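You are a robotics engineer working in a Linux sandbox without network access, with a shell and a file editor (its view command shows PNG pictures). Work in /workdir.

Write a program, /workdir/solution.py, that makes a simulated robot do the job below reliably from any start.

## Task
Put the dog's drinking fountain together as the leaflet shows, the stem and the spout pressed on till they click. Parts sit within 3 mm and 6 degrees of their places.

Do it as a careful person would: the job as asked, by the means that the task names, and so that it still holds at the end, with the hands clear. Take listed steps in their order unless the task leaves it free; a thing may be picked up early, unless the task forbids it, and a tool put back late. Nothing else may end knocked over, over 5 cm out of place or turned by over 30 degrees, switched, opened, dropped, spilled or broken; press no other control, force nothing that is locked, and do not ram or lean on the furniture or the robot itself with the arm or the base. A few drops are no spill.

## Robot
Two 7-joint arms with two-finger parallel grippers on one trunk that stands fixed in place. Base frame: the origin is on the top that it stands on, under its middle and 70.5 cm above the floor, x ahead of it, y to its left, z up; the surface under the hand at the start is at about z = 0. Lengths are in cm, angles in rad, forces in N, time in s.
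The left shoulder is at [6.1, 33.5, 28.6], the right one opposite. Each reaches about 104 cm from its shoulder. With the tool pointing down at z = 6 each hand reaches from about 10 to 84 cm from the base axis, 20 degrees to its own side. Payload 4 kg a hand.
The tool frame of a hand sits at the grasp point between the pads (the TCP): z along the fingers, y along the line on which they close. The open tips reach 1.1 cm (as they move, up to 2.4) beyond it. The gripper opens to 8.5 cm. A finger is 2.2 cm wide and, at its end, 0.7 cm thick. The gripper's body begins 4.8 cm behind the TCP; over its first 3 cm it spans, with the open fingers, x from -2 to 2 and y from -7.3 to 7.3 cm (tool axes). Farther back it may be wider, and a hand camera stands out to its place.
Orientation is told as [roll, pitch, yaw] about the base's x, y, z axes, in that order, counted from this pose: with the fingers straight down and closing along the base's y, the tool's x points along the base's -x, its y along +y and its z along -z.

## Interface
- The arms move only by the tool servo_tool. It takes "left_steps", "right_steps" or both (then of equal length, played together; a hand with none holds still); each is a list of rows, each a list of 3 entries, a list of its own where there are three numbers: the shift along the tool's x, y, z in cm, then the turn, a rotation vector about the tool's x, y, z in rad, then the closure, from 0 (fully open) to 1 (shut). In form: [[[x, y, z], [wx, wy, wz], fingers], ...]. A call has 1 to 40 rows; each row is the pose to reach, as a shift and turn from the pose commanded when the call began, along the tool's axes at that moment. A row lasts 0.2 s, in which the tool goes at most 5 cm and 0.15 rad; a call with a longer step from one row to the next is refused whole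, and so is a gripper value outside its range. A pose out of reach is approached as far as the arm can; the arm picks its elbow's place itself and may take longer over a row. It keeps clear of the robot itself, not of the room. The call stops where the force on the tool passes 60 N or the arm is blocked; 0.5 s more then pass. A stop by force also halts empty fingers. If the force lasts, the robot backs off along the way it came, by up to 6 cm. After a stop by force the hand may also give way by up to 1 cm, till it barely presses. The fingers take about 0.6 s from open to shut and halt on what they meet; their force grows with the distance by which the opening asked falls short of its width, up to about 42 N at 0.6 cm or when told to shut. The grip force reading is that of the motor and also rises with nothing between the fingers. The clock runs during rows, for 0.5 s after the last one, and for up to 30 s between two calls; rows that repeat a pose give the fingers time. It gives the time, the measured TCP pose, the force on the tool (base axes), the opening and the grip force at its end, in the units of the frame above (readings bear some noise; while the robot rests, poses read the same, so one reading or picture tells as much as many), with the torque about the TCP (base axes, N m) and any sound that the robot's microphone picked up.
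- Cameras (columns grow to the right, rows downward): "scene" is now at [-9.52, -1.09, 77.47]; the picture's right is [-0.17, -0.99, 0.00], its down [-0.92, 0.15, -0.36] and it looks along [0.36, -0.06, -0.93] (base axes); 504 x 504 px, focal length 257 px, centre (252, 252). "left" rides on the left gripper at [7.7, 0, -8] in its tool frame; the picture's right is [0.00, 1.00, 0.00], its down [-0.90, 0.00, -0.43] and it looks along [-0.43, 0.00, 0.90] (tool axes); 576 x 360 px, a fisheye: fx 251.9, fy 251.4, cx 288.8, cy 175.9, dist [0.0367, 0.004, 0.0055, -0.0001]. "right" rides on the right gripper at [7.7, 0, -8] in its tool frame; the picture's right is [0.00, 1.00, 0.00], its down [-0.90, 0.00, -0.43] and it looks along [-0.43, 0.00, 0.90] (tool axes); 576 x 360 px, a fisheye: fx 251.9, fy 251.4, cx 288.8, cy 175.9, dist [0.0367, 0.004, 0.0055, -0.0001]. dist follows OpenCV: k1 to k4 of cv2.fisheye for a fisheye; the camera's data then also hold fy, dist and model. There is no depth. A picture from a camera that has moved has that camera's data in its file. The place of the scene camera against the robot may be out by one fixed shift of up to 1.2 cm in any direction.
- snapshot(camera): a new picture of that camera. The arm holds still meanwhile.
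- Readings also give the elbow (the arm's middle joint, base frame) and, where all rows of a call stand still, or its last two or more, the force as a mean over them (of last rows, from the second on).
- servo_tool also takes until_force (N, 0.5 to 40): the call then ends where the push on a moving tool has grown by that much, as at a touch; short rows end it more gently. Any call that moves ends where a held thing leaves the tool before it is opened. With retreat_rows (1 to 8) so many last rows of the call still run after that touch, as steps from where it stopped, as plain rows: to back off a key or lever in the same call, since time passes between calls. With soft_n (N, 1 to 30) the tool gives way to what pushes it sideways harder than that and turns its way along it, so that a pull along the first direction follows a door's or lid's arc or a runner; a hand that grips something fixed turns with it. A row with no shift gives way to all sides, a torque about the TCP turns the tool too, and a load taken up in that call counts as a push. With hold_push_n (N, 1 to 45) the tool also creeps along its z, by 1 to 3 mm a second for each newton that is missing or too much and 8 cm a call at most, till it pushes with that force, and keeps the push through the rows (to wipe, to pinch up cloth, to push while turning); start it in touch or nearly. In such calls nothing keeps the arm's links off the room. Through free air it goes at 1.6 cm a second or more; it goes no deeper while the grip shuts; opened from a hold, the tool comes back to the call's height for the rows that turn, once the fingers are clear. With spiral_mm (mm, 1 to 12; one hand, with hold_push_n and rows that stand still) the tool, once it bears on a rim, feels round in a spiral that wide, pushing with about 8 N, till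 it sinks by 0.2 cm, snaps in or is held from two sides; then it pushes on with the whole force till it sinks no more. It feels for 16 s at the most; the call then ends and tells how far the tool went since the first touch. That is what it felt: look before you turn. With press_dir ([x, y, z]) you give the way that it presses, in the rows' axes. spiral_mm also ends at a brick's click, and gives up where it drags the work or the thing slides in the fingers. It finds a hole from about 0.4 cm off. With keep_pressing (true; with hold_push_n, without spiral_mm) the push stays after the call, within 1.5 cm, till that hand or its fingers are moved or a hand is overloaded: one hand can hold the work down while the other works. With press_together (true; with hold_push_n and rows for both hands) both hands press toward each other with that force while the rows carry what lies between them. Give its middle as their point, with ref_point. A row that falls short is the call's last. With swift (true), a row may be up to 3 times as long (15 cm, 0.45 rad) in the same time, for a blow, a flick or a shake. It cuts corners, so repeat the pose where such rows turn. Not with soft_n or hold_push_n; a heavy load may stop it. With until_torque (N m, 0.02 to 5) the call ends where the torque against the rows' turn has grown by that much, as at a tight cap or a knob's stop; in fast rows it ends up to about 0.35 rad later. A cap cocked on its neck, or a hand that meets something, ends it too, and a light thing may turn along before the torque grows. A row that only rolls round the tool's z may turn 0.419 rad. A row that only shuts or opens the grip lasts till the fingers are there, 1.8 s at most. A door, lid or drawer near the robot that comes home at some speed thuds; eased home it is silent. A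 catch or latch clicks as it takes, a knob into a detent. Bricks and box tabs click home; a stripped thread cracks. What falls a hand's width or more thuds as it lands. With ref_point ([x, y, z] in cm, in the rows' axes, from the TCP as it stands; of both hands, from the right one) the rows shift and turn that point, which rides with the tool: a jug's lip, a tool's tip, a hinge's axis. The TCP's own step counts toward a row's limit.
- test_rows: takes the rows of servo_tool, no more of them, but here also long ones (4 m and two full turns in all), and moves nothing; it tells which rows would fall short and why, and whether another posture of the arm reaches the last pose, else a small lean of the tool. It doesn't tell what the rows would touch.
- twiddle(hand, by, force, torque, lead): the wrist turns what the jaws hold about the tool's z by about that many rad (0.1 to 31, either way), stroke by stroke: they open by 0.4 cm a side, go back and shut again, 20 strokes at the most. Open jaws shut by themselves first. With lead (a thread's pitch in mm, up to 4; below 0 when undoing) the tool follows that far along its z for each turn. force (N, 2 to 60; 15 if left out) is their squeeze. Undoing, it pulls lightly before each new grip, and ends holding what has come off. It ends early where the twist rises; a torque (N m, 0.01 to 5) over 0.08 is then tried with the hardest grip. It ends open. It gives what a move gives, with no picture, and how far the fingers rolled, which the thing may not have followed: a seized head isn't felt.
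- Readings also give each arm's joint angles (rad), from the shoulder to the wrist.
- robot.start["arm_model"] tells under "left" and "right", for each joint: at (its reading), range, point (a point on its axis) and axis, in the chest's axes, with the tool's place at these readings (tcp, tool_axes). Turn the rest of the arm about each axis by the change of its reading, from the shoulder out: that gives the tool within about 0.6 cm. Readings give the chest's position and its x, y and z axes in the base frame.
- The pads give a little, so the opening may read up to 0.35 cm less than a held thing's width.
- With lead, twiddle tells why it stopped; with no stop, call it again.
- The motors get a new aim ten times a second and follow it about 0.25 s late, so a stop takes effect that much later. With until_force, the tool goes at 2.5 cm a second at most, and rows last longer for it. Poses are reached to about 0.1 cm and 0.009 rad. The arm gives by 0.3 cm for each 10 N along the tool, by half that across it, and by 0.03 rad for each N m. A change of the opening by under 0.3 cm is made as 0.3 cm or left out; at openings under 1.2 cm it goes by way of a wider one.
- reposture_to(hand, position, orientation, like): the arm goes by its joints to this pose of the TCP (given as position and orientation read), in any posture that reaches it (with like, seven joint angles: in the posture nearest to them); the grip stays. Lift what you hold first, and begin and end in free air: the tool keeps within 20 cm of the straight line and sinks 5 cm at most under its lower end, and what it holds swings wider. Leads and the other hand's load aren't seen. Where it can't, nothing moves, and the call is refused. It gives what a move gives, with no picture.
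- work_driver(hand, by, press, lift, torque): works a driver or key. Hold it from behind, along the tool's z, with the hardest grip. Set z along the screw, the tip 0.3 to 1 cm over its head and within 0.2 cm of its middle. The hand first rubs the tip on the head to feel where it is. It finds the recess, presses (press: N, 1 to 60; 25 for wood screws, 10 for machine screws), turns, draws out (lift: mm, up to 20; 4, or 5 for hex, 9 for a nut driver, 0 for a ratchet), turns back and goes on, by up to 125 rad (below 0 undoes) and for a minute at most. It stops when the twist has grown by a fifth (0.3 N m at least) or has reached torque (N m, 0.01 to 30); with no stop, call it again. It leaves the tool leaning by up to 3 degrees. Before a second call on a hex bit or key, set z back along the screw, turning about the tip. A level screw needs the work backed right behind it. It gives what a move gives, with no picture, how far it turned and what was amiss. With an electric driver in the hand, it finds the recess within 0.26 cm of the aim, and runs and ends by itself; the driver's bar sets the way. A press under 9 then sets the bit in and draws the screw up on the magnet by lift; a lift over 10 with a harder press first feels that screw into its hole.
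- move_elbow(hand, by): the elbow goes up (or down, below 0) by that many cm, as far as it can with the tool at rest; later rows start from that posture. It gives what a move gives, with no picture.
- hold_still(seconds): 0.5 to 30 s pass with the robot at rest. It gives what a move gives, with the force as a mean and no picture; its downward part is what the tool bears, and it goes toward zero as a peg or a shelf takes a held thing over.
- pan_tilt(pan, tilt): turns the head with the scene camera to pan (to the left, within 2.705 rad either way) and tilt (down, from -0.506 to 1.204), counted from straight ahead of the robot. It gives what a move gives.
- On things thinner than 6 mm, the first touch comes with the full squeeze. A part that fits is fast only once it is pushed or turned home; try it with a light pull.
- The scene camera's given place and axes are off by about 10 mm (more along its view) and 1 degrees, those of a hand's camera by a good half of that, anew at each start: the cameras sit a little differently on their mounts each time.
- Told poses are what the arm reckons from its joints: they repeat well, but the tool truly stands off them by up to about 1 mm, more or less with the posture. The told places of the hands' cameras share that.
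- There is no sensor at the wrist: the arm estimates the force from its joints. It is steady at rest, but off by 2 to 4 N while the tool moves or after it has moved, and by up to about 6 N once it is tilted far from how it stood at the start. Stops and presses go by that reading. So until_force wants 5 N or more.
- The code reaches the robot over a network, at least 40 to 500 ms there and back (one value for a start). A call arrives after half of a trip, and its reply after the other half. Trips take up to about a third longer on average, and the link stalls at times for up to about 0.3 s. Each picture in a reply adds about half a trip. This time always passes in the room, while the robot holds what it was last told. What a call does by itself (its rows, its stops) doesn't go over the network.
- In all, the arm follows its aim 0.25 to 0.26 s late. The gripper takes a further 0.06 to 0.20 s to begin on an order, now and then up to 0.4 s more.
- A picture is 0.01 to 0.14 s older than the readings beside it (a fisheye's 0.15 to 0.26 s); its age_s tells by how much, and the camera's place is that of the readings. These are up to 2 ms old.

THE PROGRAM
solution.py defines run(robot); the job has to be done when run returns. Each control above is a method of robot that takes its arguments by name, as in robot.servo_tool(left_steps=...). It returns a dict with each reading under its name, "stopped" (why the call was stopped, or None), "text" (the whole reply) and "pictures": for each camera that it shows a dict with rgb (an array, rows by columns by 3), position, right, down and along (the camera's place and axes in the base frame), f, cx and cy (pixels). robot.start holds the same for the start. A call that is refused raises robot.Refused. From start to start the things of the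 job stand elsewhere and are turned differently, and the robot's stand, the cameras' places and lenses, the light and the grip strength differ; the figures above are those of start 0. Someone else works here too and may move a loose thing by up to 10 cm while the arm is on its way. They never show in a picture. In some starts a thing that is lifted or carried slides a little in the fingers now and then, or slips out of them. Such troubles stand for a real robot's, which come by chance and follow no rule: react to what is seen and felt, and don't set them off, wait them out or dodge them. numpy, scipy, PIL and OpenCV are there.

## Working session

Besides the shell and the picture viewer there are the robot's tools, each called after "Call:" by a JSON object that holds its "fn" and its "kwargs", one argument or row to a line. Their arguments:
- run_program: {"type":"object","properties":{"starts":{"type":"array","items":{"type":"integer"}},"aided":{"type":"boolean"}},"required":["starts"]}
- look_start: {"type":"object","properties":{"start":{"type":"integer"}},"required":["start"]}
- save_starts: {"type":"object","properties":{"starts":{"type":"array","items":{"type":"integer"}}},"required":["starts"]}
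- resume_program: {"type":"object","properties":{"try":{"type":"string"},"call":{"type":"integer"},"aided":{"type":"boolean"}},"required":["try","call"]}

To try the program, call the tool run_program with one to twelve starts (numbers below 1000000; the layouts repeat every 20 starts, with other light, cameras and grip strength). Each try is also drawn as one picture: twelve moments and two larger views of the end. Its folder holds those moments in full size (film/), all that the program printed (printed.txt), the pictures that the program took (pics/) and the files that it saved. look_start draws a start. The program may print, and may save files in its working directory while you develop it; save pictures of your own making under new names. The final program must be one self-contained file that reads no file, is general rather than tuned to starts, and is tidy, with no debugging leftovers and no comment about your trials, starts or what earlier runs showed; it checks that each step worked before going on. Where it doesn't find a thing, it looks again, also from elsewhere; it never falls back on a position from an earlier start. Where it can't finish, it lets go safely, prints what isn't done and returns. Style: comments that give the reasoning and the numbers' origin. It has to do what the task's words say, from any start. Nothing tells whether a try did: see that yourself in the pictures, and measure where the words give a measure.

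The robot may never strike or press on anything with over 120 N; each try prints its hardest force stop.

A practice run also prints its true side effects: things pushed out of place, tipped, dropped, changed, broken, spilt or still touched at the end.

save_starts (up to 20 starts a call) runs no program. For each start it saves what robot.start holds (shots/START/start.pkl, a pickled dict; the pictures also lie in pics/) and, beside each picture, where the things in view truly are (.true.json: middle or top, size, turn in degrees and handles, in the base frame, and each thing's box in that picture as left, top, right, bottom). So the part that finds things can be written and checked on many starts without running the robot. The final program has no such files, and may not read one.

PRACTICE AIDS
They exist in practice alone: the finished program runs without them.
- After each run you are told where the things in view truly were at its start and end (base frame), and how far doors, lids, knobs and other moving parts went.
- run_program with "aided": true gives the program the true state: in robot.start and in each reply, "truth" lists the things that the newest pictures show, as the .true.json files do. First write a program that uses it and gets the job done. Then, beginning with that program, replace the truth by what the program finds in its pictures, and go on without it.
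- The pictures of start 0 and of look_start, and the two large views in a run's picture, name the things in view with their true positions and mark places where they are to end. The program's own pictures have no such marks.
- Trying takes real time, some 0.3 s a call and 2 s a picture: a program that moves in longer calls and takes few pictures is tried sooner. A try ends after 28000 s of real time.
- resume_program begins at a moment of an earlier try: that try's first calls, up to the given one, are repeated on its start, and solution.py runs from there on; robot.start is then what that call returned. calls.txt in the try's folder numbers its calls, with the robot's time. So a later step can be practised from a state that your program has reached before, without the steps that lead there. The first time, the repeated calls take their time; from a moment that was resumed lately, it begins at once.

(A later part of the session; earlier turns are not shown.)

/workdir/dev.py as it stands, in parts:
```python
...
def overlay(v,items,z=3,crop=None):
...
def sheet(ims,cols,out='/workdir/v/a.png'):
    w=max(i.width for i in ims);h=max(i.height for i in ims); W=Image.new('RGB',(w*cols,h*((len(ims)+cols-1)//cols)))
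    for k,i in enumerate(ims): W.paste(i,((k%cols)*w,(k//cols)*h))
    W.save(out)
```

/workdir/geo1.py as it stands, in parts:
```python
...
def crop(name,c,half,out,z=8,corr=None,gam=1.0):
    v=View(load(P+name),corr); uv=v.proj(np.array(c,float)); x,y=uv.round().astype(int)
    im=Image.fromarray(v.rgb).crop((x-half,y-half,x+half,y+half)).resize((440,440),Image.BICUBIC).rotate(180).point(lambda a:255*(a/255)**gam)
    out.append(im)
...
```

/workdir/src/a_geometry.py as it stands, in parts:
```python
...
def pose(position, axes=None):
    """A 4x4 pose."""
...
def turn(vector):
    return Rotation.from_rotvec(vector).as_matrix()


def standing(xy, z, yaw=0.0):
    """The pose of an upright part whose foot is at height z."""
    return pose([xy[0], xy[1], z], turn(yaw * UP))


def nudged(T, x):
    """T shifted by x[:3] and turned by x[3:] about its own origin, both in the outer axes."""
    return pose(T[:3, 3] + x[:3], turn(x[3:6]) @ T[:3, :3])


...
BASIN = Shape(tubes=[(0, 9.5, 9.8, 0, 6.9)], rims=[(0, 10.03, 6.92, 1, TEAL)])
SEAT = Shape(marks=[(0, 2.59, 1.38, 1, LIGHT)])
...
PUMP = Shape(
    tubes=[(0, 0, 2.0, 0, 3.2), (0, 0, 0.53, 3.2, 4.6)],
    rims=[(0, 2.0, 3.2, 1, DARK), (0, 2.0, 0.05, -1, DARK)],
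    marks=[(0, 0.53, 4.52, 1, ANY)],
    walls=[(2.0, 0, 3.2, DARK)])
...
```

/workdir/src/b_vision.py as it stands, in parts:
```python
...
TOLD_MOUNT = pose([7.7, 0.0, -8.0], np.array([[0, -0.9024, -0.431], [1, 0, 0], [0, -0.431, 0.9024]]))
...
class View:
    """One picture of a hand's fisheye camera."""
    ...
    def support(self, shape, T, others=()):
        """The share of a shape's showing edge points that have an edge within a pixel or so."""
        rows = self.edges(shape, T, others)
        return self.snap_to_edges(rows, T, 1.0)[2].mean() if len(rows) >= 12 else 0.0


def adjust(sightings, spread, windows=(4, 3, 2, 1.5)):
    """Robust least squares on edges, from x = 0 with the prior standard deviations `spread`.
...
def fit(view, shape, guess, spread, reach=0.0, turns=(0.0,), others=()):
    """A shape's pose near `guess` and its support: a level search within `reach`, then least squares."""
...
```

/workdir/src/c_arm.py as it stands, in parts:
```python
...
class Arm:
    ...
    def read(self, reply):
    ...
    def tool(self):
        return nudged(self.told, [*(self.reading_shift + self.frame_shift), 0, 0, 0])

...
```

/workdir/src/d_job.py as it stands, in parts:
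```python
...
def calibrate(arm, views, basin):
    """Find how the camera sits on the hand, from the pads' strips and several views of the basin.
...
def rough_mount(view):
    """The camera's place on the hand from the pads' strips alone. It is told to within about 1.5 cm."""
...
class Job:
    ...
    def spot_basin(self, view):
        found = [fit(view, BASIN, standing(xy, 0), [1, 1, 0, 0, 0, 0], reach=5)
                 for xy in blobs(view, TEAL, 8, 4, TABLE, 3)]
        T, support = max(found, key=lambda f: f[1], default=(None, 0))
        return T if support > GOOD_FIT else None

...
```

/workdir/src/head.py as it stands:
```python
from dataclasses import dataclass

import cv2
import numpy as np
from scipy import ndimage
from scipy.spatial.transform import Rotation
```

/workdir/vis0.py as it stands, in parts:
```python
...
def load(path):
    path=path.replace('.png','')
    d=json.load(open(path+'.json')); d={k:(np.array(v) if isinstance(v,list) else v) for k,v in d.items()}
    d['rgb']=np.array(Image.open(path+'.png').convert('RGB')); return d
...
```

```bash
cd /workdir && cat dev.py mont.py; ls runs/007_start1 runs/007_start1/pics | head -80; cat runs/007_start1/printed.txt | cut -c1-260 | head -70
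```

```text
import json,pickle,glob,sys,time
from PIL import Image
exec(open('/workdir/src/head.py').read()+open('/workdir/src/a_geometry.py').read()+open('/workdir/src/b_vision.py').read())
np.set_printoptions(precision=3,suppress=True,linewidth=170)
from vis0 import load
def overlay(v,items,z=3,crop=None):
    im=cv2.resize(v.rgb.astype(np.uint8),None,fx=z,fy=z,interpolation=cv2.INTER_CUBIC); U=[]
    for shape,T,others in items:
        rows=v.edges(shape,T,others)
        if not len(rows): continue
        px,n=v.trace(rows,T); ok=v.snap_to_edges(rows,T,1.0)[2]; U.append(px)
        for u,o in zip(px,ok): cv2.circle(im,(int((u[0]+.5)*z),int((u[1]+.5)*z)),1,(0,255,0) if o else (255,0,0),-1)
    if crop and U:
        U=np.vstack(U); c=((U.min(0)+U.max(0))/2*z).astype(int); h=int((U.max(0)-U.min(0)).max()*z*0.6)+10
        return Image.fromarray(im).crop((c[0]-h,c[1]-h,c[0]+h,c[1]+h)).resize((crop,crop),Image.LANCZOS)
    return Image.fromarray(im)
def sheet(ims,cols,out='/workdir/v/a.png'):
    w=max(i.width for i in ims);h=max(i.height for i in ims); W=Image.new('RGB',(w*cols,h*((len(ims)+cols-1)//cols)))
    for k,i in enumerate(ims): W.paste(i,((k%cols)*w,(k//cols)*h))
    W.save(out)
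import sys
from PIL import Image, ImageDraw
def mont(files,out,cols=2,scale=1.0,rot=True,crop=None):
    ims=[]
    for f in files:
        im=Image.open(f).convert('RGB')
        if crop: im=im.crop(crop)
        if rot and 'scene' not in f and 'film' not in f: im=im.rotate(180)
        im=im.resize((int(im.width*scale),int(im.height*scale)),Image.LANCZOS)
        ImageDraw.Draw(im).text((3,3),f.split('/')[-1],fill=(255,255,0))
        ims.append(im)
    w=max(i.width for i in ims);h=max(i.height for i in ims)
    W=Image.new('RGB',(w*cols,h*((len(ims)+cols-1)//cols)))
    for k,i in enumerate(ims): W.paste(i,((k%cols)*w,(k//cols)*h))
    W.save(out)
if __name__=='__main__':
    mont(sys.argv[4:],sys.argv[1],int(sys.argv[2]),float(sys.argv[3]))
runs/007_start1:
calls.txt
film
film.png
pics
printed.txt
solution.py

runs/007_start1/pics:
000_left.json
000_left.png
000_right.json
000_right.png
000_scene.json
000_scene.png
004_right.json
004_right.png
007_right.json
007_right.png
011_right.json
011_right.png
013_right.json
013_right.png
018_right.json
018_right.png
022_right.json
022_right.png
025_right.json
025_right.png
027_right.json
027_right.png
031_left.json
031_left.png
033_left.json
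033_left.png
037_left.json
037_left.png
040_left.json
040_left.png
043_left.json
043_left.png
046_left.json
046_left.png
050_left.json
050_left.png
052_left.json
052_left.png
055_left.json
055_left.png
058_left.json
058_left.png
061_left.json
061_left.png
066_left.json
066_left.png
069_left.json
069_left.png
077_left.json
077_left.png
085_left.json
085_left.png
093_left.json
093_left.png
the right camera's pictures of the basin don't agree
   #12 t=17.2 ['right hand out of reach, approached as far as the arm can: row 7 (row 7: joint 6, 7 at its end (1 is at the shoulder); short by 0.6 cm and 0.0 rad)']
   #13 t=18.0 ['right hand out of reach, approached as far as the arm can: row 1 (row 1: joint 6, 7 at its end (1 is at the shoulder); short by 0.5 cm and 0.0 rad)']
   #14 t=19.1 ['right hand out of reach, approached as far as the arm can: row 1 (row 1: joint 6, 7 at its end (1 is at the shoulder); short by 0.5 cm and 0.0 rad)']
the left camera's pictures of the basin don't agree
  .55 grip pump firm 0.76 [-0.28 -0.03  3.76] err [ 0.55  0.08 -0.07] tilt 1/0 | loose 0.77 [-0.17 -0.    3.79] err [ 0.74  0.04 -0.11] tilt 7/0
  .57 grip pump firm 0.53 [-0.27 -0.06  3.77] err [ 0.53  0.   -0.05] tilt 1/0 | loose 0.70 [ 0.38 -0.09  3.15] err [-0.02  0.17  0.63] tilt 1/0
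  .61 down pump short 1.23 F [ 0.2  1.8 -0.7] at [28.09 -7.56  2.03] lean 0.10
the pump stops 1.2 cm above its place; lining it up again
  .64 grip pump firm 0.50 [ 0.39 -0.07  3.15] err [-0.03  0.22  0.61] tilt 1/1 | loose 0.78 [ 1.01 -0.07  2.71] err [-0.36  0.32  1.1 ] tilt 6/1
  .68 down pump short 1.31 F [-0.7  0.5  0.4] at [28.39 -7.75  2.11] lean 0.01
the pump stops 1.3 cm above its place; lining it up again
  .71 grip pump firm 0.49 [ 0.99 -0.07  2.68] err [-0.25  0.3   0.9 ] tilt 1/12 | loose 0.78 [ 0.47 -0.06  2.89] err [-0.16  0.28  0.65] tilt 11/12
  .75 down pump short 0.74 F [1.5 0.4 1.3] at [28.49 -7.77  1.54] lean 0.17
the pump stops 0.7 cm above its place; lining it up again
  .78 grip pump firm 0.60 [ 0.47 -0.06  2.87] err [-0.09  0.2   0.75] tilt 1/1 | loose 0.67 [ 0.02 -0.06  2.9 ] err [-0.06  0.17  0.61] tilt 10/1
  .82 down pump short 0.77 F [ 0.8  1.1 -0.4] at [28.51 -7.76  1.57] lean 0.17
the pump stops 0.8 cm above its place; lining it up again
Traceback (most recent call last):
  File "solution.py", line 944, in run
    try: _run(rec)
         ~~~~^^^^^
  File "solution.py", line 904, in run
    job.install(part)
    ~~~~~~~~~~~^^^^^^
  File "solution.py", line 880, in install
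    held = self.put(arm, part, held)
  File "solution.py", line 868, in put
    raise Trouble(f"the {part.name} doesn't go in")
<run_path>.Trouble: the pump doesn't go in
lowest elbow 45.79 cpu 17
Traceback (most recent call last):
  File "solution.py", line 948, in run
    for k in range(1): print('\n'*getattr(robot,'pad',0))
                             ~~~~^~~~~~~~~~~~~~~~~~~~~~~
TypeError: can't multiply sequence by non-int of type 'function'
```

```bash
cd /workdir && cat runs/007_start1/calls.txt | cut -c1-200 | head -50; cat lib1.py | head -120
```

```text
1 2.6 s servo_tool
2 6.0 s servo_tool
3 6.1 s snapshot
4 8.3 s servo_tool
5 9.4 s hold_still
6 9.5 s snapshot
7 11.2 s servo_tool
8 12.3 s hold_still
9 12.4 s snapshot
10 14.5 s servo_tool
11 14.6 s snapshot
12 17.2 s servo_tool
13 18.0 s servo_tool
14 19.1 s servo_tool
15 19.2 s snapshot
16 21.6 s servo_tool
17 22.7 s hold_still
18 22.8 s snapshot
19 24.4 s servo_tool
20 25.5 s hold_still
21 25.6 s snapshot
22 27.0 s servo_tool
23 27.1 s snapshot
24 29.8 s servo_tool
25 32.1 s servo_tool
26 32.2 s snapshot
27 34.6 s servo_tool
28 34.7 s snapshot
29 38.5 s servo_tool
30 39.5 s hold_still
31 39.6 s snapshot
32 41.3 s servo_tool
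33 42.4 s hold_still
34 42.5 s snapshot
35 44.7 s servo_tool
36 44.8 s snapshot
37 47.7 s servo_tool
38 48.8 s hold_still
39 48.9 s snapshot
40 50.5 s servo_tool
41 51.6 s hold_still
42 51.7 s snapshot
43 53.1 s servo_tool
44 53.2 s snapshot
45 56.7 s servo_tool
46 56.8 s snapshot
47 70.8 s servo_tool
48 70.9 s snapshot
49 72.0 s servo_tool
50 74.3 s servo_tool
import numpy as np
from scipy.spatial.transform import Rotation as Rot
np.set_printoptions(precision=2,suppress=True)
R0=np.diag([-1.,1,-1])
def ori(r=0,p=0,y=0): return Rot.from_euler('xyz',[r,p,y]).as_matrix()@R0
def tip(w): return 1.1+0.96*(np.sqrt(5.7**2-(w/2-0.55)**2)-4.32)
class B:
    def __init__(s,robot):
        s.r=robot; s.last=robot.start; s.T={}; s.eat(robot.start)
        s.cmd={h:(np.array(s.last[h+'_position'],float),ori(*s.last[h+'_orientation'])) for h in ('left','right')}
        s.g={h:max(0,1-s.last[h+'_width']/8.53) for h in ('left','right')}
    def eat(s,r):
        T={}
        for t in r.get('truth') or []: T.setdefault(t['name'],[]).append(t)
        s.T.update(T)
    def move(s,h,p,R=None,w=None,hold=0,step=4,tag='',**kw):
        if w is not None: s.g[h]=float(np.clip(1-w/8.53,0,1))
        p0,Ra=s.cmd[h]; p=np.array(p0 if p is None else p,float); R=Ra if R is None else R
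        d=Ra.T@(p-p0); w=Rot.from_matrix(Ra.T@R).as_rotvec()
        n=max(1,int(np.ceil(max(np.linalg.norm(d)/step,np.linalg.norm(w)/0.14))))
        rows=[[list(d*(i+1)/n),list(w*(i+1)/n),s.g[h]] for i in range(n)]; rows+=[rows[-1]]*hold
        L=s.last=s.r.servo_tool(**{h+'_steps':rows},**kw); s.cmd[h]=(p,R)
        ex=[l for l in L['text'].split('\n') if not l.startswith(('left_','right_','time','chest','head')) and 'joints allow' not in l and not l.startswith('stopped')]
        if tag or ex or L['stopped']: print(tag,L['time'],h[0],np.round(p,1),'err',L[h+'_position']-p,'F',L[h+'_force'],'w',L[h+'_width'],L[h+'_grip_force'],(L['stopped'] or '')[:60],ex or '')
        if L['stopped'] or 'hold_push_n' in kw or 'out of reach' in L['text']: s.cmd[h]=(np.array(L[h+'_position'],float),ori(*L[h+'_orientation']))
        elif 'until_force' not in kw and np.linalg.norm(L[h+'_force'])<5:
            e=np.linalg.norm(L[h+'_position']-p); er=Rot.from_matrix(ori(*L[h+'_orientation'])@R.T).magnitude()
            if e>0.2 or er>0.01:
                print('   resync',round(e,2),round(er,3)); s.cmd[h]=(np.array(L[h+'_position'],float),ori(*L[h+'_orientation']))
        return L
    def snap(s,h,*names):
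        s.eat(s.r.snapshot(camera=h))
        for n in names:
            for t in s.T[n]: print('   ',n,t['centre'],t.get('size'),'yaw',t.get('yaw'),'tilt',t.get('tilt'),t.get('foot_top_z'))
SH={'left':np.array([6.1,33.5,28.6]),'right':np.array([6.1,-33.5,28.6])}
def lean(h,c,z,yaw):
    for t in np.arange(0,0.8,0.02):
        if np.linalg.norm(np.array([*c,z])-ori(0,t,yaw)[:,2]*32.5-SH[h])>26: return t
def pick(b,h,name,c,zg,width,yaw,squeeze=None,d=0.8,t=None):
    t=lean(h,c,zg,yaw) if t is None else t; R=ori(0,t,yaw); off=-R[:,2]*(tip(width)-d)
    p=np.array([*c,zg])+off; print('==',name,'lean',t)
    b.move(h,[*p[:2],17],R,w=min(8.53,width+3)); b.move(h,p+[0,0,6]); b.snap(h)
    c2=min((np.array(t['centre'][:2]) for t in b.T[name]),key=lambda q:np.linalg.norm(q-c))
    if np.linalg.norm(c2-c)>0.2:
        print('moved',c,c2); return pick(b,h,name,c2,zg,width,yaw,squeeze,d)
    b.move(h,p,step=2); b.snap(h)
    b.move(h,None,w=0 if squeeze is None else width-squeeze,hold=2,tag='grip'); b.snap(h,name)
    b.move(h,[*p[:2],19],step=3,tag='lift'); b.snap(h,name)
    return t,zg-0.4,tip(width)-d
def place(b,h,name,c,foot,touch,width,yaw,G,force=6,**kw):
    t,up,back=G; R=ori(0,t,yaw); p=np.array([*c,foot+up])-R[:,2]*back
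    b.move(h,[*p[:2],max(19,p[2]+touch-foot+1.5)],R); b.snap(h)
    b.move(h,p+[0,0,touch-foot+1]); b.snap(h,name)
    b.move(h,p-[0,0,0.6],step=0.4,until_force=force,tag='down'); b.snap(h,name)
def leave(b,h,name,width):
    b.move(h,None,w=width+1.6,hold=2,tag='open'); b.move(h,[*b.cmd[h][0][:2],20]); b.snap(h,name,'fountain basin')
```

```bash
cd /workdir && cat vis0.py | head -30; cat runs/007_start1/pics/004_right.json; python3 mont.py v/a.png 3 0.8 runs/007_start1/pics/{004,007,011}_right.png runs/007_start1/pics/{033,037,040}_left.png; python3 -c "
import json
for t in json.load(open('shots/1/pics/000_scene.true.json')): print(t)" | cut -c1-250 | head -20
```

```text
import numpy as np, json, cv2
from PIL import Image
from scipy.spatial.transform import Rotation as Rot
def load(path):
    path=path.replace('.png','')
    d=json.load(open(path+'.json')); d={k:(np.array(v) if isinstance(v,list) else v) for k,v in d.items()}
    d['rgb']=np.array(Image.open(path+'.png').convert('RGB')); return d
from scipy.optimize import least_squares
from scipy import ndimage as ndi
CAM_P=np.array([7.7,0,-8.0])
class View:
    def __init__(s,pic,corr=None):
        s.pic=pic; s.rgb=pic['rgb']
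        M=np.column_stack([pic['right'],pic['down'],pic['along']]); u,_,vt=np.linalg.svd(M)
        s.R0=u@vt; s.C0=np.array(pic['position'],float)
        s.f=np.array([pic['f'],pic.get('fy',pic['f'])]); s.c=np.array([pic['cx'],pic['cy']]); s.k=pic.get('dist')
        s.set(np.zeros(6) if corr is None else corr)
        s.img=cv2.GaussianBlur(s.rgb.astype(np.float32),(0,0),0.6)
    def set(s,c):
        s.R=s.R0@Rot.from_rotvec(c[:3]).as_matrix(); s.C=s.C0+s.R0@c[3:6]
    def proj(s,P):
        q=(np.asarray(P,float)-s.C)@s.R
        if s.k is None: return q[...,:2]/q[...,2:]*s.f+s.c
        r=np.hypot(q[...,0],q[...,1])+1e-9; t=np.arctan2(r,q[...,2]); t2=t*t; k=s.k
        return q[...,:2]*(t*(1+t2*(k[0]+t2*(k[1]+t2*(k[2]+t2*k[3]))))/r)[...,None]*s.f+s.c
    def ray(s,uv):
        m=(np.asarray(uv,float)-s.c)/s.f; d=np.hypot(m[...,0],m[...,1])+1e-9; t=d.copy(); k=s.k
        for _ in range(12):
            t2=t*t; t=d/(1+t2*(k[0]+t2*(k[1]+t2*(k[2]+t2*k[3]))))
        return np.concatenate([m*(np.sin(t)/d)[...,None],np.cos(t)[...,None]],-1)@s.R.T
{"position": [27.1, -4.03, 37.32], "right": [0.0027, 1.0, -0.0007], "down": [0.9702, -0.0025, 0.242], "along": [0.242, -0.0014, -0.9702], "f": 251.9, "cx": 288.8, "cy": 175.9, "fy": 251.4, "dist": [0.0367, 0.004, 0.0055, -0.0001], "model": "fisheye", "age_s": 0.233}time_s
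things
```

View /workdir/v/a.png

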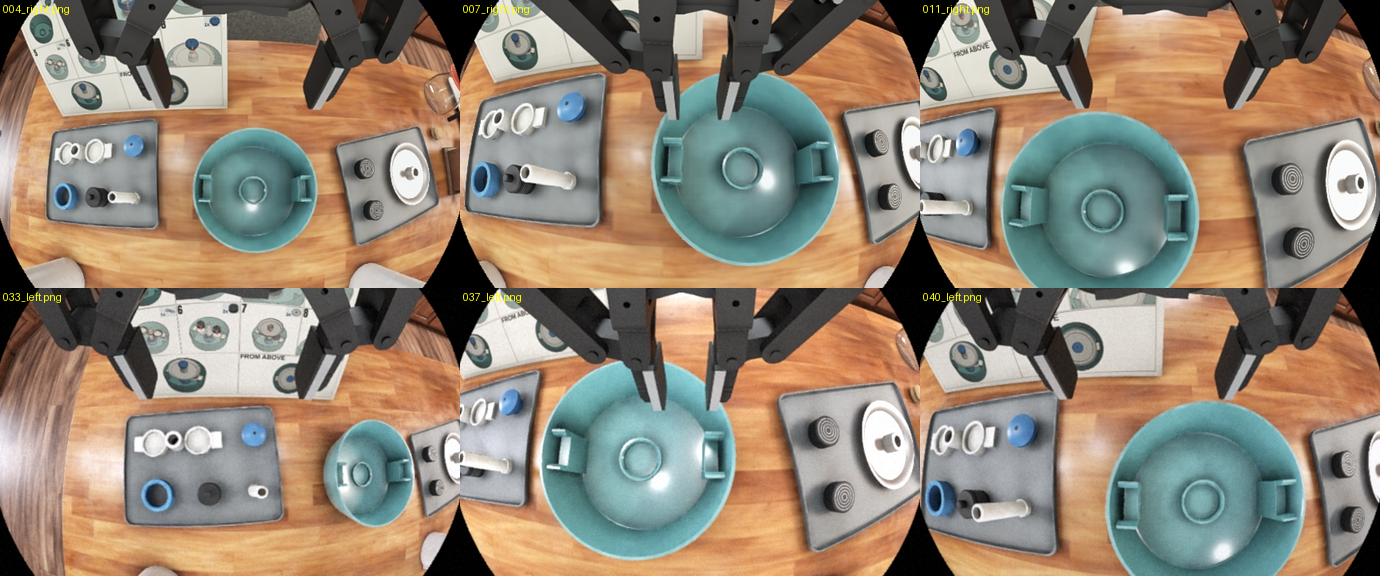

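```bash
cd /workdir && python3 - <<'E'
import re
s=open('dev.py').read()
s=s.replace("exec(open('/workdir/src/head.py').read()+open('/workdir/src/a_geometry.py').read()+open('/workdir/src/b_vision.py').read())","exec(compile('\\n'.join(open('/workdir/src/'+f).read() for f in ('head.py','a_geometry.py','b_vision.py','c_arm.py','d_job.py')),'ALL','exec'))")
open('dev.py','w').write(s)
E
cat > t3.py <<'E'
from dev import *
T=json.load(open('shots/1/pics/000_scene.true.json'))['things']
for t in T:
    if t['name'] in('fountain basin','fountain pump'): print(t)
ims=[]
for side,names in (('right',['004','007','011']),('right',['018','022','025']),('left',['031','033','037']),('left',['040','043','046'])):
    pass
import glob
for f in sorted(glob.glob('runs/007_start1/pics/0[0-6]*.json')):
    d=json.load(open(f)); print(f[-14:],d['position'],d['along'],d.get('age_s'))
E
python3 t3.py
```

```text
{'name': 'fountain basin', 'centre': [28.0, -7.7, 3.5], 'size': [20.1, 20.1, 7.0], 'yaw': -91.0, 'tilt': 0, 'foot_top_z': [0.0, 7.0], 'box': [224, 231, 280, 285]}
{'name': 'fountain pump', 'centre': [25.5, 23.0, 2.7], 'size': [4.0, 4.0, 4.6], 'yaw': -86.0, 'tilt': 0, 'foot_top_z': [0.4, 5.0], 'box': [162, 272, 176, 286]}
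/000_left.json [38.18, 3.45, 44.52] [0.43, 0.0002, -0.9029] 0.171
000_right.json [40.19, -43.67, 42.22] [0.4308, -0.0011, -0.9025] 0.235
000_scene.json [-8.34, -1.18, 78.36] [0.4686, -0.0725, -0.8804] 0.093
004_right.json [27.1, -4.03, 37.32] [0.242, -0.0014, -0.9702] 0.233
007_right.json [25.07, -1.97, 24.4] [0.2393, 0.0012, -0.9709] 0.23
011_right.json [30.14, -13.84, 24.37] [0.2405, 0.0005, -0.9707] 0.236
013_right.json [26.93, -19.92, 37.37] [0.2436, 0.0003, -0.9699] 0.234
018_right.json [35.85, -0.46, 37.28] [0.2486, 0.0057, -0.9685] 0.225
022_right.json [24.88, -1.97, 24.37] [0.2448, 0.001, -0.9696] 0.205
025_right.json [29.94, -13.88, 24.36] [0.2375, -0.0026, -0.9714] 0.204
027_right.json [28.32, -7.46, 21.91] [0.291, -0.0069, -0.9567] 0.206
/031_left.json [27.09, 3.95, 37.2] [0.2417, 0.0044, -0.9703] 0.174
/033_left.json [27.09, 20.06, 37.4] [0.2385, -0.0055, -0.9711] 0.189
/037_left.json [24.95, -13.13, 24.32] [0.2418, -0.0011, -0.9703] 0.17
/040_left.json [29.82, -1.22, 24.3] [0.2432, 0.003, -0.9699] 0.19
/043_left.json [36.16, -0.03, 37.38] [0.2387, -0.0016, -0.9711] 0.192
/046_left.json [25.0, -13.51, 24.44] [0.2376, -0.0022, -0.9714] 0.195
/050_left.json [29.85, -1.49, 24.4] [0.248, 0.0032, -0.9687] 0.181
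/052_left.json [27.58, -7.81, 21.76] [0.2861, 0.0002, -0.9582] 0.169
/055_left.json [25.91, 24.03, 33.11] [0.227, 0.0001, -0.9739] 0.186
/058_left.json [20.52, 27.7, 17.34] [0.2503, -0.241, -0.9377] 0.172
/061_left.json [20.51, 27.62, 12.56] [0.2519, -0.2324, -0.9394] 0.189
/066_left.json [26.22, -7.01, 23.15] [0.3322, -0.104, -0.9375] 0.178
/069_left.json [21.5, -5.51, 14.34] [0.3251, -0.0968, -0.9407] 0.176
```

```bash
cd /workdir && cat > t3.py <<'E'
from dev import *
P='runs/007_start1/pics/'
class A: pass
ims=[]
for side,names in (('right',['004','007','011']),('right',['018','022','025']),('left',['031','037','040']),('left',['043','046','050'])):
    vs=[View(load(P+n+'_'+side),TOLD_MOUNT,w) for n,w in zip(names,(8.53,2.5,8.53))]
    m=rough_mount(vs[0]); d=np.linalg.inv(TOLD_MOUNT)@m
    print(side,names,'rough',d[:3,3],Rotation.from_matrix(d[:3,:3]).as_rotvec(),'sup',vs[0].support(vs[0].strips,vs[0].tool))
    b=Job.spot_basin(None,vs[0]); print(' basin',None if b is None else b[:3,3])
    if b is None: b=standing([28,-7.7],0)
    a=A(); a.side=side
    try: b=calibrate(a,vs,b); print('  ->',b[:3,3])
    except Trouble as t: print(t)
    d=np.linalg.inv(TOLD_MOUNT)@vs[0].mount
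    print('  mount',d[:3,3],Rotation.from_matrix(d[:3,:3]).as_rotvec(),[round(v.support(v.strips,v.tool),2) for v in vs],[round(v.support(BASIN,b),2) for v in vs],[round(v.support(SEAT,b),2) for v in vs])
    if names[0] in ('004','043'):
        for v in vs: ims.append(overlay(v,[(v.strips,v.tool,()),(BASIN,b,()),(SEAT,b,())],z=2).crop((200,100,950,720)).resize((500,413)))
sheet(ims,3)
E
python3 t3.py
```

```text
right ['004', '007', '011'] rough [ 0.605 -0.076 -0.571] [-0.002  0.001  0.001] sup 1.0
 basin [27.998 -7.852  0.   ]
the right camera's pictures of the basin don't agree
  mount [ 0.576 -0.14  -0.541] [-0.009  0.004  0.   ] [np.float64(1.0), np.float64(1.0), np.float64(1.0)] [np.float64(0.57), np.float64(0.38), np.float64(0.69)] [np.float64(0.61), np.float64(0.21), np.float64(0.39)]
right ['018', '022', '025'] rough [ 0.597 -0.077 -0.549] [-0.002  0.002  0.001] sup 1.0
 basin [27.839 -7.967  0.   ]
  -> [28.335 -7.585 -0.178]
  mount [ 0.511 -0.234 -0.51 ] [-0.019  0.011  0.004] [np.float64(0.98), np.float64(1.0), np.float64(0.96)] [np.float64(0.62), np.float64(0.72), np.float64(1.0)] [np.float64(0.88), np.float64(0.5), np.float64(1.0)]
left ['031', '037', '040'] rough [-0.231  0.194  0.042] [-0.     0.001 -0.003] sup 1.0
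 basin [28.021 -7.502  0.   ]
the left camera's pictures of the basin don't agree
  mount [-0.246  0.209  0.042] [ 0.001  0.003 -0.003] [np.float64(1.0), np.float64(1.0), np.float64(1.0)] [np.float64(0.62), np.float64(0.45), np.float64(0.28)] [np.float64(0.59), np.float64(0.88), np.float64(0.48)]
left ['043', '046', '050'] rough [-0.23   0.195  0.043] [-0.     0.001 -0.003] sup 1.0
 basin [27.899 -7.574  0.   ]
  -> [27.971 -7.631 -0.286]
  mount [-0.264  0.184  0.042] [-0.002  0.004 -0.003] [np.float64(1.0), np.float64(1.0), np.float64(1.0)] [np.float64(0.99), np.float64(0.68), np.float64(0.97)] [np.float64(1.0), np.float64(0.45), np.float64(1.0)]
```

View /workdir/v/a.png

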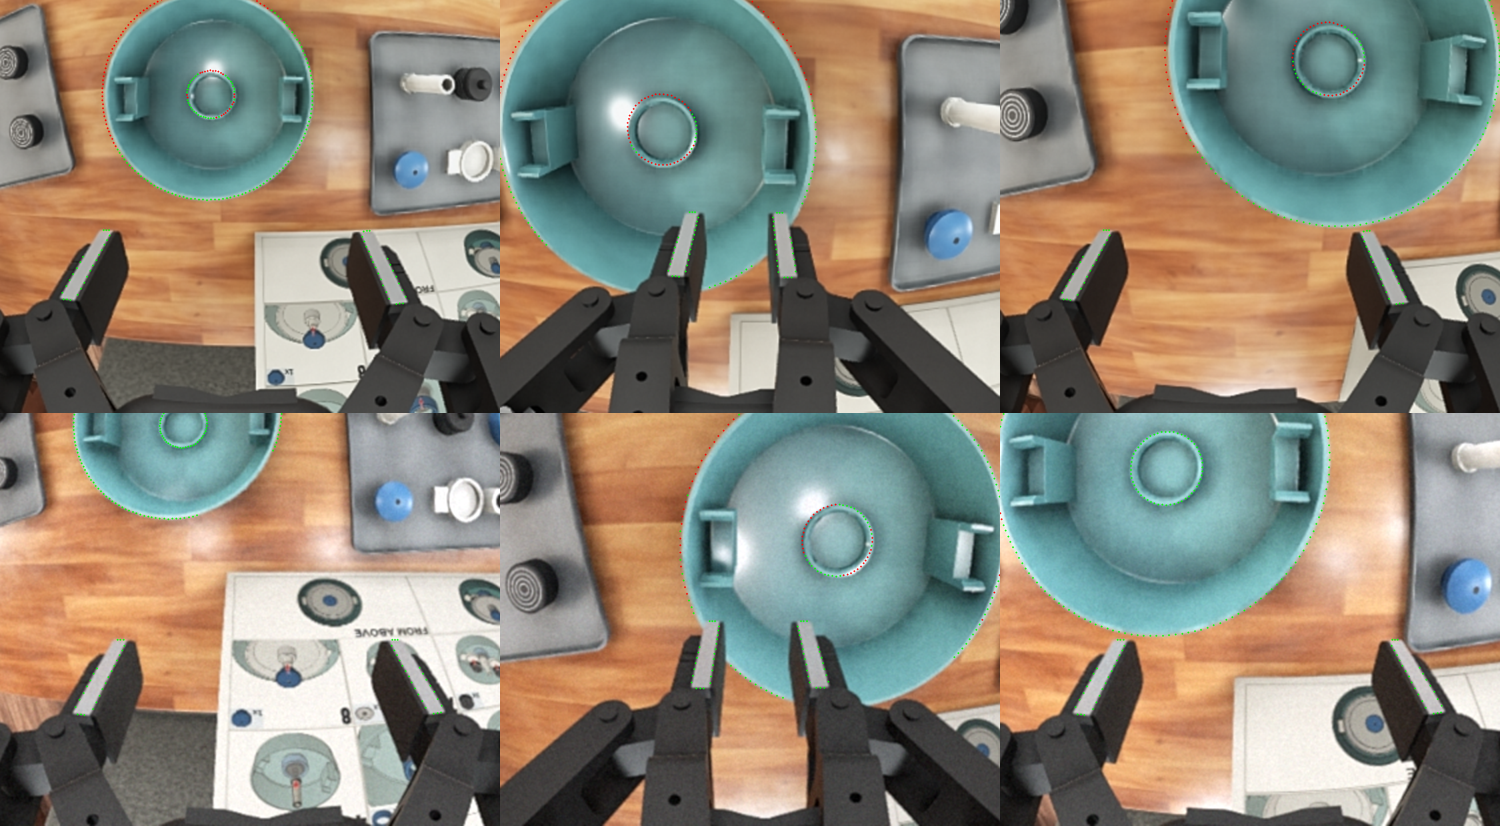

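```bash
cd /workdir && python3 - <<'E'
import json,glob,collections,pickle
S=collections.defaultdict(dict)
for k in range(20):
    for f in glob.glob(f'shots/{k}/pics/*.true.json'):
        for t in json.load(open(f))['things']:
            S[t['name']][k]=tuple(t.get('size',()))
    d=[json.load(open(f'shots/{k}/pics/000_{c}.json')) for c in ('left','right','scene')]
    print(k,[(x['f'],x.get('fy'),x['cx'],x['cy']) for x in d], d[0]['dist'])
for n,v in S.items(): print(n,collections.Counter(v.values()).most_common(6))
E
```

```text
0 [(251.9, 251.4, 288.8, 175.9), (251.9, 251.4, 288.8, 175.9), (257.2, None, 252.0, 252.0)] [0.0367, 0.004, 0.0055, -0.0001]
1 [(251.9, 251.4, 288.8, 175.9), (251.9, 251.4, 288.8, 175.9), (222.7, None, 252.0, 252.0)] [0.0367, 0.004, 0.0055, -0.0001]
2 [(251.9, 251.4, 288.8, 175.9), (251.9, 251.4, 288.8, 175.9), (200.1, None, 252.0, 252.0)] [0.0367, 0.004, 0.0055, -0.0001]
3 [(251.9, 251.4, 288.8, 175.9), (251.9, 251.4, 288.8, 175.9), (190.1, None, 252.0, 252.0)] [0.0367, 0.004, 0.0055, -0.0001]
4 [(251.9, 251.4, 288.8, 175.9), (251.9, 251.4, 288.8, 175.9), (241.7, None, 252.0, 252.0)] [0.0367, 0.004, 0.0055, -0.0001]
5 [(251.9, 251.4, 288.8, 175.9), (251.9, 251.4, 288.8, 175.9), (256.8, None, 252.0, 252.0)] [0.0367, 0.004, 0.0055, -0.0001]
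6 [(251.9, 251.4, 288.8, 175.9), (251.9, 251.4, 288.8, 175.9), (201.8, None, 252.0, 252.0)] [0.0367, 0.004, 0.0055, -0.0001]
7 [(251.9, 251.4, 288.8, 175.9), (251.9, 251.4, 288.8, 175.9), (201.7, None, 252.0, 252.0)] [0.0367, 0.004, 0.0055, -0.0001]
8 [(251.9, 251.4, 288.8, 175.9), (251.9, 251.4, 288.8, 175.9), (212.5, None, 252.0, 252.0)] [0.0367, 0.004, 0.0055, -0.0001]
9 [(251.9, 251.4, 288.8, 175.9), (251.9, 251.4, 288.8, 175.9), (193.4, None, 252.0, 252.0)] [0.0367, 0.004, 0.0055, -0.0001]
10 [(251.9, 251.4, 288.8, 175.9), (251.9, 251.4, 288.8, 175.9), (253.3, None, 252.0, 252.0)] [0.0367, 0.004, 0.0055, -0.0001]
11 [(251.9, 251.4, 288.8, 175.9), (251.9, 251.4, 288.8, 175.9), (196.8, None, 252.0, 252.0)] [0.0367, 0.004, 0.0055, -0.0001]
12 [(251.9, 251.4, 288.8, 175.9), (251.9, 251.4, 288.8, 175.9), (256.8, None, 252.0, 252.0)] [0.0367, 0.004, 0.0055, -0.0001]
13 [(251.9, 251.4, 288.8, 175.9), (251.9, 251.4, 288.8, 175.9), (212.4, None, 252.0, 252.0)] [0.0367, 0.004, 0.0055, -0.0001]
14 [(251.9, 251.4, 288.8, 175.9), (251.9, 251.4, 288.8, 175.9), (192.7, None, 252.0, 252.0)] [0.0367, 0.004, 0.0055, -0.0001]
15 [(251.9, 251.4, 288.8, 175.9), (251.9, 251.4, 288.8, 175.9), (233.0, None, 252.0, 252.0)] [0.0367, 0.004, 0.0055, -0.0001]
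16 [(251.9, 251.4, 288.8, 175.9), (251.9, 251.4, 288.8, 175.9), (222.8, None, 252.0, 252.0)] [0.0367, 0.004, 0.0055, -0.0001]
17 [(251.9, 251.4, 288.8, 175.9), (251.9, 251.4, 288.8, 175.9), (249.1, None, 252.0, 252.0)] [0.0367, 0.004, 0.0055, -0.0001]
18 [(251.9, 251.4, 288.8, 175.9), (251.9, 251.4, 288.8, 175.9), (244.0, None, 252.0, 252.0)] [0.0367, 0.004, 0.0055, -0.0001]
19 [(251.9, 251.4, 288.8, 175.9), (251.9, 251.4, 288.8, 175.9), (217.8, None, 252.0, 252.0)] [0.0367, 0.004, 0.0055, -0.0001]
fountain basin [((20.1, 20.1, 7.0), 20)]
fountain pump [((4.0, 4.0, 4.6), 20)]
foam sleeve [((5.8, 5.8, 2.4), 20)]
filter holder [((17.2, 5.2, 3.0), 20)]
drinking dish [((15.0, 15.0, 2.6), 20)]
carbon filter [((4.2, 4.2, 2.2), 20)]
riser stem [((2.3, 2.3, 8.5), 20)]
fountain spout [((4.4, 4.4, 3.1), 20)]
fountain leaflet [((42.0, 19.3, 26.5), 20)]
pump tray [((30.0, 22.0, 2.4), 11)]
filter tray [((30.0, 22.0, 1.2), 19)]
coffee dripper [((14.3, 11.3, 8.6), 14)]
coffee pad [((3.9, 3.9, 1.2), 11)]
coffee carafe [((15.7, 12.0, 11.6), 8)]
coffee mill crank [((), 4)]
coffee mill [((14.0, 14.0, 16.6), 1)]
```

```bash
cd /workdir && cat > t3.py <<'E'
from dev import *
P='runs/007_start1/pics/'
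def cal(vs,b,spread,win=(10,8,6,4,3,2,1.5,1.5)):
    first=vs[0].mount; f0=vs[0].focal.copy(); c0=vs[0].centre.copy(); l0=vs[0].lens.copy()
    def S(x):
        out=[];T=nudged(b,[*x[6:9],0,0,0])
        for v in vs:
            v.mount=first@pose(x[:3],turn(x[3:6])); v.focal=f0*(1+x[9]); v.centre=c0+x[10:12]; v.lens=l0+[0,0,0,x[12],0]
            out+=[(v,v.strips,v.tool,()),(v,BASIN,T,()),(v,SEAT,T,[(BASIN,T)])]
        return out
    x=adjust(S,spread,win); F=S(x); d=np.linalg.inv(TOLD_MOUNT)@vs[0].mount
    print('  mount',d[:3,3],Rotation.from_matrix(d[:3,:3]).as_rotvec(),'basin',F[1][2][:3,3],'lens',x[9:],'\n     ',np.array([v.support(s,T,o) for v,s,T,o in F]).reshape(-1,3).T.round(2).tolist())
for side,names,ws in (('right',['004','007','011','013','018','022','025','027'],[8.53,2.5,8.53,8.53,8.53,2.5,8.53,8.53]),('left',['031','033','037','040','043','046','050','052'],[8.53,8.53,2.5,8.53,8.53,2.5,8.53,8.53])):
  for sp in ([.5]*3+[.01]*3+[1,1,.2]+[0,0,0,0],[.5]*3+[.02]*3+[1,1,1]+[0,0,0,0],[.5]*3+[.02]*3+[1,1,1]+[.03,0,0,0],[.5]*3+[.02]*3+[1,1,1]+[.03,5,5,0.03]):
    vs=[View(load(P+n+'_'+side),TOLD_MOUNT,w) for n,w in zip(names,ws)]
    rough_mount(vs[0]); print(side); cal(vs,standing([28,-7.7],0),sp)
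E
python3 t3.py
```

```text
right
  mount [ 0.546 -0.193 -0.519] [-0.015  0.007  0.002] basin [28.282 -7.693 -0.186] lens [0. 0. 0. 0.] 
      [[1.0, 1.0, 1.0, 1.0, 1.0, 1.0, 0.94, 1.0], [0.91, 0.81, 1.0, 0.98, 0.66, 0.88, 0.97, 1.0], [0.79, 0.68, 1.0, 0.84, 0.46, 0.66, 1.0, 1.0]]
right
  mount [ 0.544 -0.199 -0.516] [-0.015  0.007  0.002] basin [28.291 -7.69  -0.191] lens [0. 0. 0. 0.] 
      [[1.0, 1.0, 1.0, 1.0, 1.0, 1.0, 0.94, 1.0], [0.89, 0.81, 1.0, 0.96, 0.68, 0.87, 0.97, 1.0], [0.79, 0.68, 1.0, 0.84, 0.5, 0.66, 1.0, 1.0]]
right
  mount [ 0.553 -0.192 -0.451] [-0.015  0.006  0.002] basin [28.26  -7.7   -0.126] lens [-0.006  0.     0.     0.   ] 
      [[1.0, 1.0, 1.0, 1.0, 1.0, 1.0, 0.94, 1.0], [1.0, 0.79, 0.99, 1.0, 0.69, 0.85, 0.97, 1.0], [0.8, 0.64, 1.0, 0.84, 0.38, 0.64, 1.0, 1.0]]
right
  mount [ 0.548 -0.207 -0.428] [-0.017  0.008  0.002] basin [28.315 -7.69  -0.17 ] lens [-0.011  0.164  0.23   0.013] 
      [[1.0, 0.98, 1.0, 1.0, 0.98, 1.0, 0.94, 0.96], [1.0, 0.87, 1.0, 1.0, 0.65, 0.93, 0.97, 1.0], [0.82, 0.54, 0.93, 0.86, 0.41, 0.55, 0.82, 1.0]]
left
  mount [-0.246  0.192  0.044] [-0.001  0.002 -0.004] basin [27.958 -7.662 -0.252] lens [0. 0. 0. 0.] 
      [[1.0, 1.0, 1.0, 1.0, 1.0, 1.0, 1.0, 1.0], [0.99, 1.0, 0.59, 1.0, 0.98, 0.6, 0.97, 1.0], [0.75, 0.5, 0.7, 1.0, 0.98, 0.61, 1.0, 1.0]]
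left
  mount [-0.246  0.191  0.044] [-0.001  0.002 -0.004] basin [27.96  -7.661 -0.253] lens [0. 0. 0. 0.] 
      [[1.0, 1.0, 1.0, 1.0, 1.0, 1.0, 1.0, 1.0], [0.99, 1.0, 0.61, 1.0, 0.97, 0.61, 0.97, 0.99], [0.77, 0.52, 0.7, 1.0, 0.98, 0.61, 1.0, 1.0]]
left
  mount [-0.25   0.191  0.055] [-0.001  0.003 -0.003] basin [27.957 -7.656 -0.246] lens [-0.001  0.     0.     0.   ] 
      [[1.0, 1.0, 1.0, 1.0, 1.0, 1.0, 1.0, 1.0], [1.0, 1.0, 0.61, 0.99, 0.97, 0.6, 0.97, 1.0], [0.79, 0.52, 0.68, 1.0, 0.98, 0.55, 1.0, 1.0]]
left
  mount [-0.305  0.179  0.06 ] [ 0.005 -0.018 -0.003] basin [27.948 -7.611 -0.215] lens [-0.001 -6.4   -1.719 -0.002] 
      [[1.0, 1.0, 1.0, 1.0, 1.0, 1.0, 1.0, 1.0], [1.0, 1.0, 0.57, 0.99, 1.0, 0.57, 0.97, 1.0], [0.79, 0.91, 0.59, 1.0, 1.0, 0.48, 1.0, 1.0]]
```

```bash
cd /workdir && cat > t4.py <<'E'
from dev import *
P='runs/007_start1/pics/'
m=TOLD_MOUNT@pose([-0.246,0.192,0.044],turn([-0.001,0.002,-0.004]))
ims=[]
for n,w in (('055',8.53),('058',6.4),('061',6.4)):
    v=View(load(P+n+'_left'),m,w); v.tool[2,3]+=0.25
    T0=standing([25.5,23.0],0.4)
    T,s=fit(v,PUMP,T0,[.5,.5,0,0,0,0],1.5); T2,s2=fit(v,PUMP,T,[.5,.5,.5,0,0,0]); print(n,T[:3,3],s,T2[:3,3],s2,(np.linalg.inv(v.tool)@T)[:3,3],v.support(v.strips,v.tool))
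    ims.append(overlay(v,[(PUMP,T,())],z=4,crop=450))
held=np.linalg.inv(v.tool)@T
for n,w in (('066',4),('069',4)):
    v=View(load(P+n+'_left'),m,w); v.tool[2,3]+=0.25
    print(n,(v.tool@held)[:3,3],v.support(PUMP,v.tool@held),v.support(v.strips,v.tool))
    ims.append(overlay(v,[(PUMP,v.tool@held,()),(v.strips,v.tool,())],z=4,crop=450))
sheet(ims,3)
E
python3 t4.py
```

```text
055 [25.489 22.999  0.4  ] 0.76 [25.489 22.997  0.317] 0.76 [ 1.026 -1.055 24.281] 1.0
058 [25.439 23.015  0.4  ] 0.8762886597938144 [25.436 23.018  0.41 ] 0.8762886597938144 [-0.623  0.03   8.504] 1.0
061 [25.493 22.904  0.4  ] 0.7216494845360825 [25.434 22.99   0.548] 0.7422680412371134 [-0.316 -0.077  3.698] 1.0
066 [32.818 -9.138 11.03 ] 0.4342105263157895 0.56
069 [27.998 -7.562  2.154] 0.34210526315789475 0.58
```

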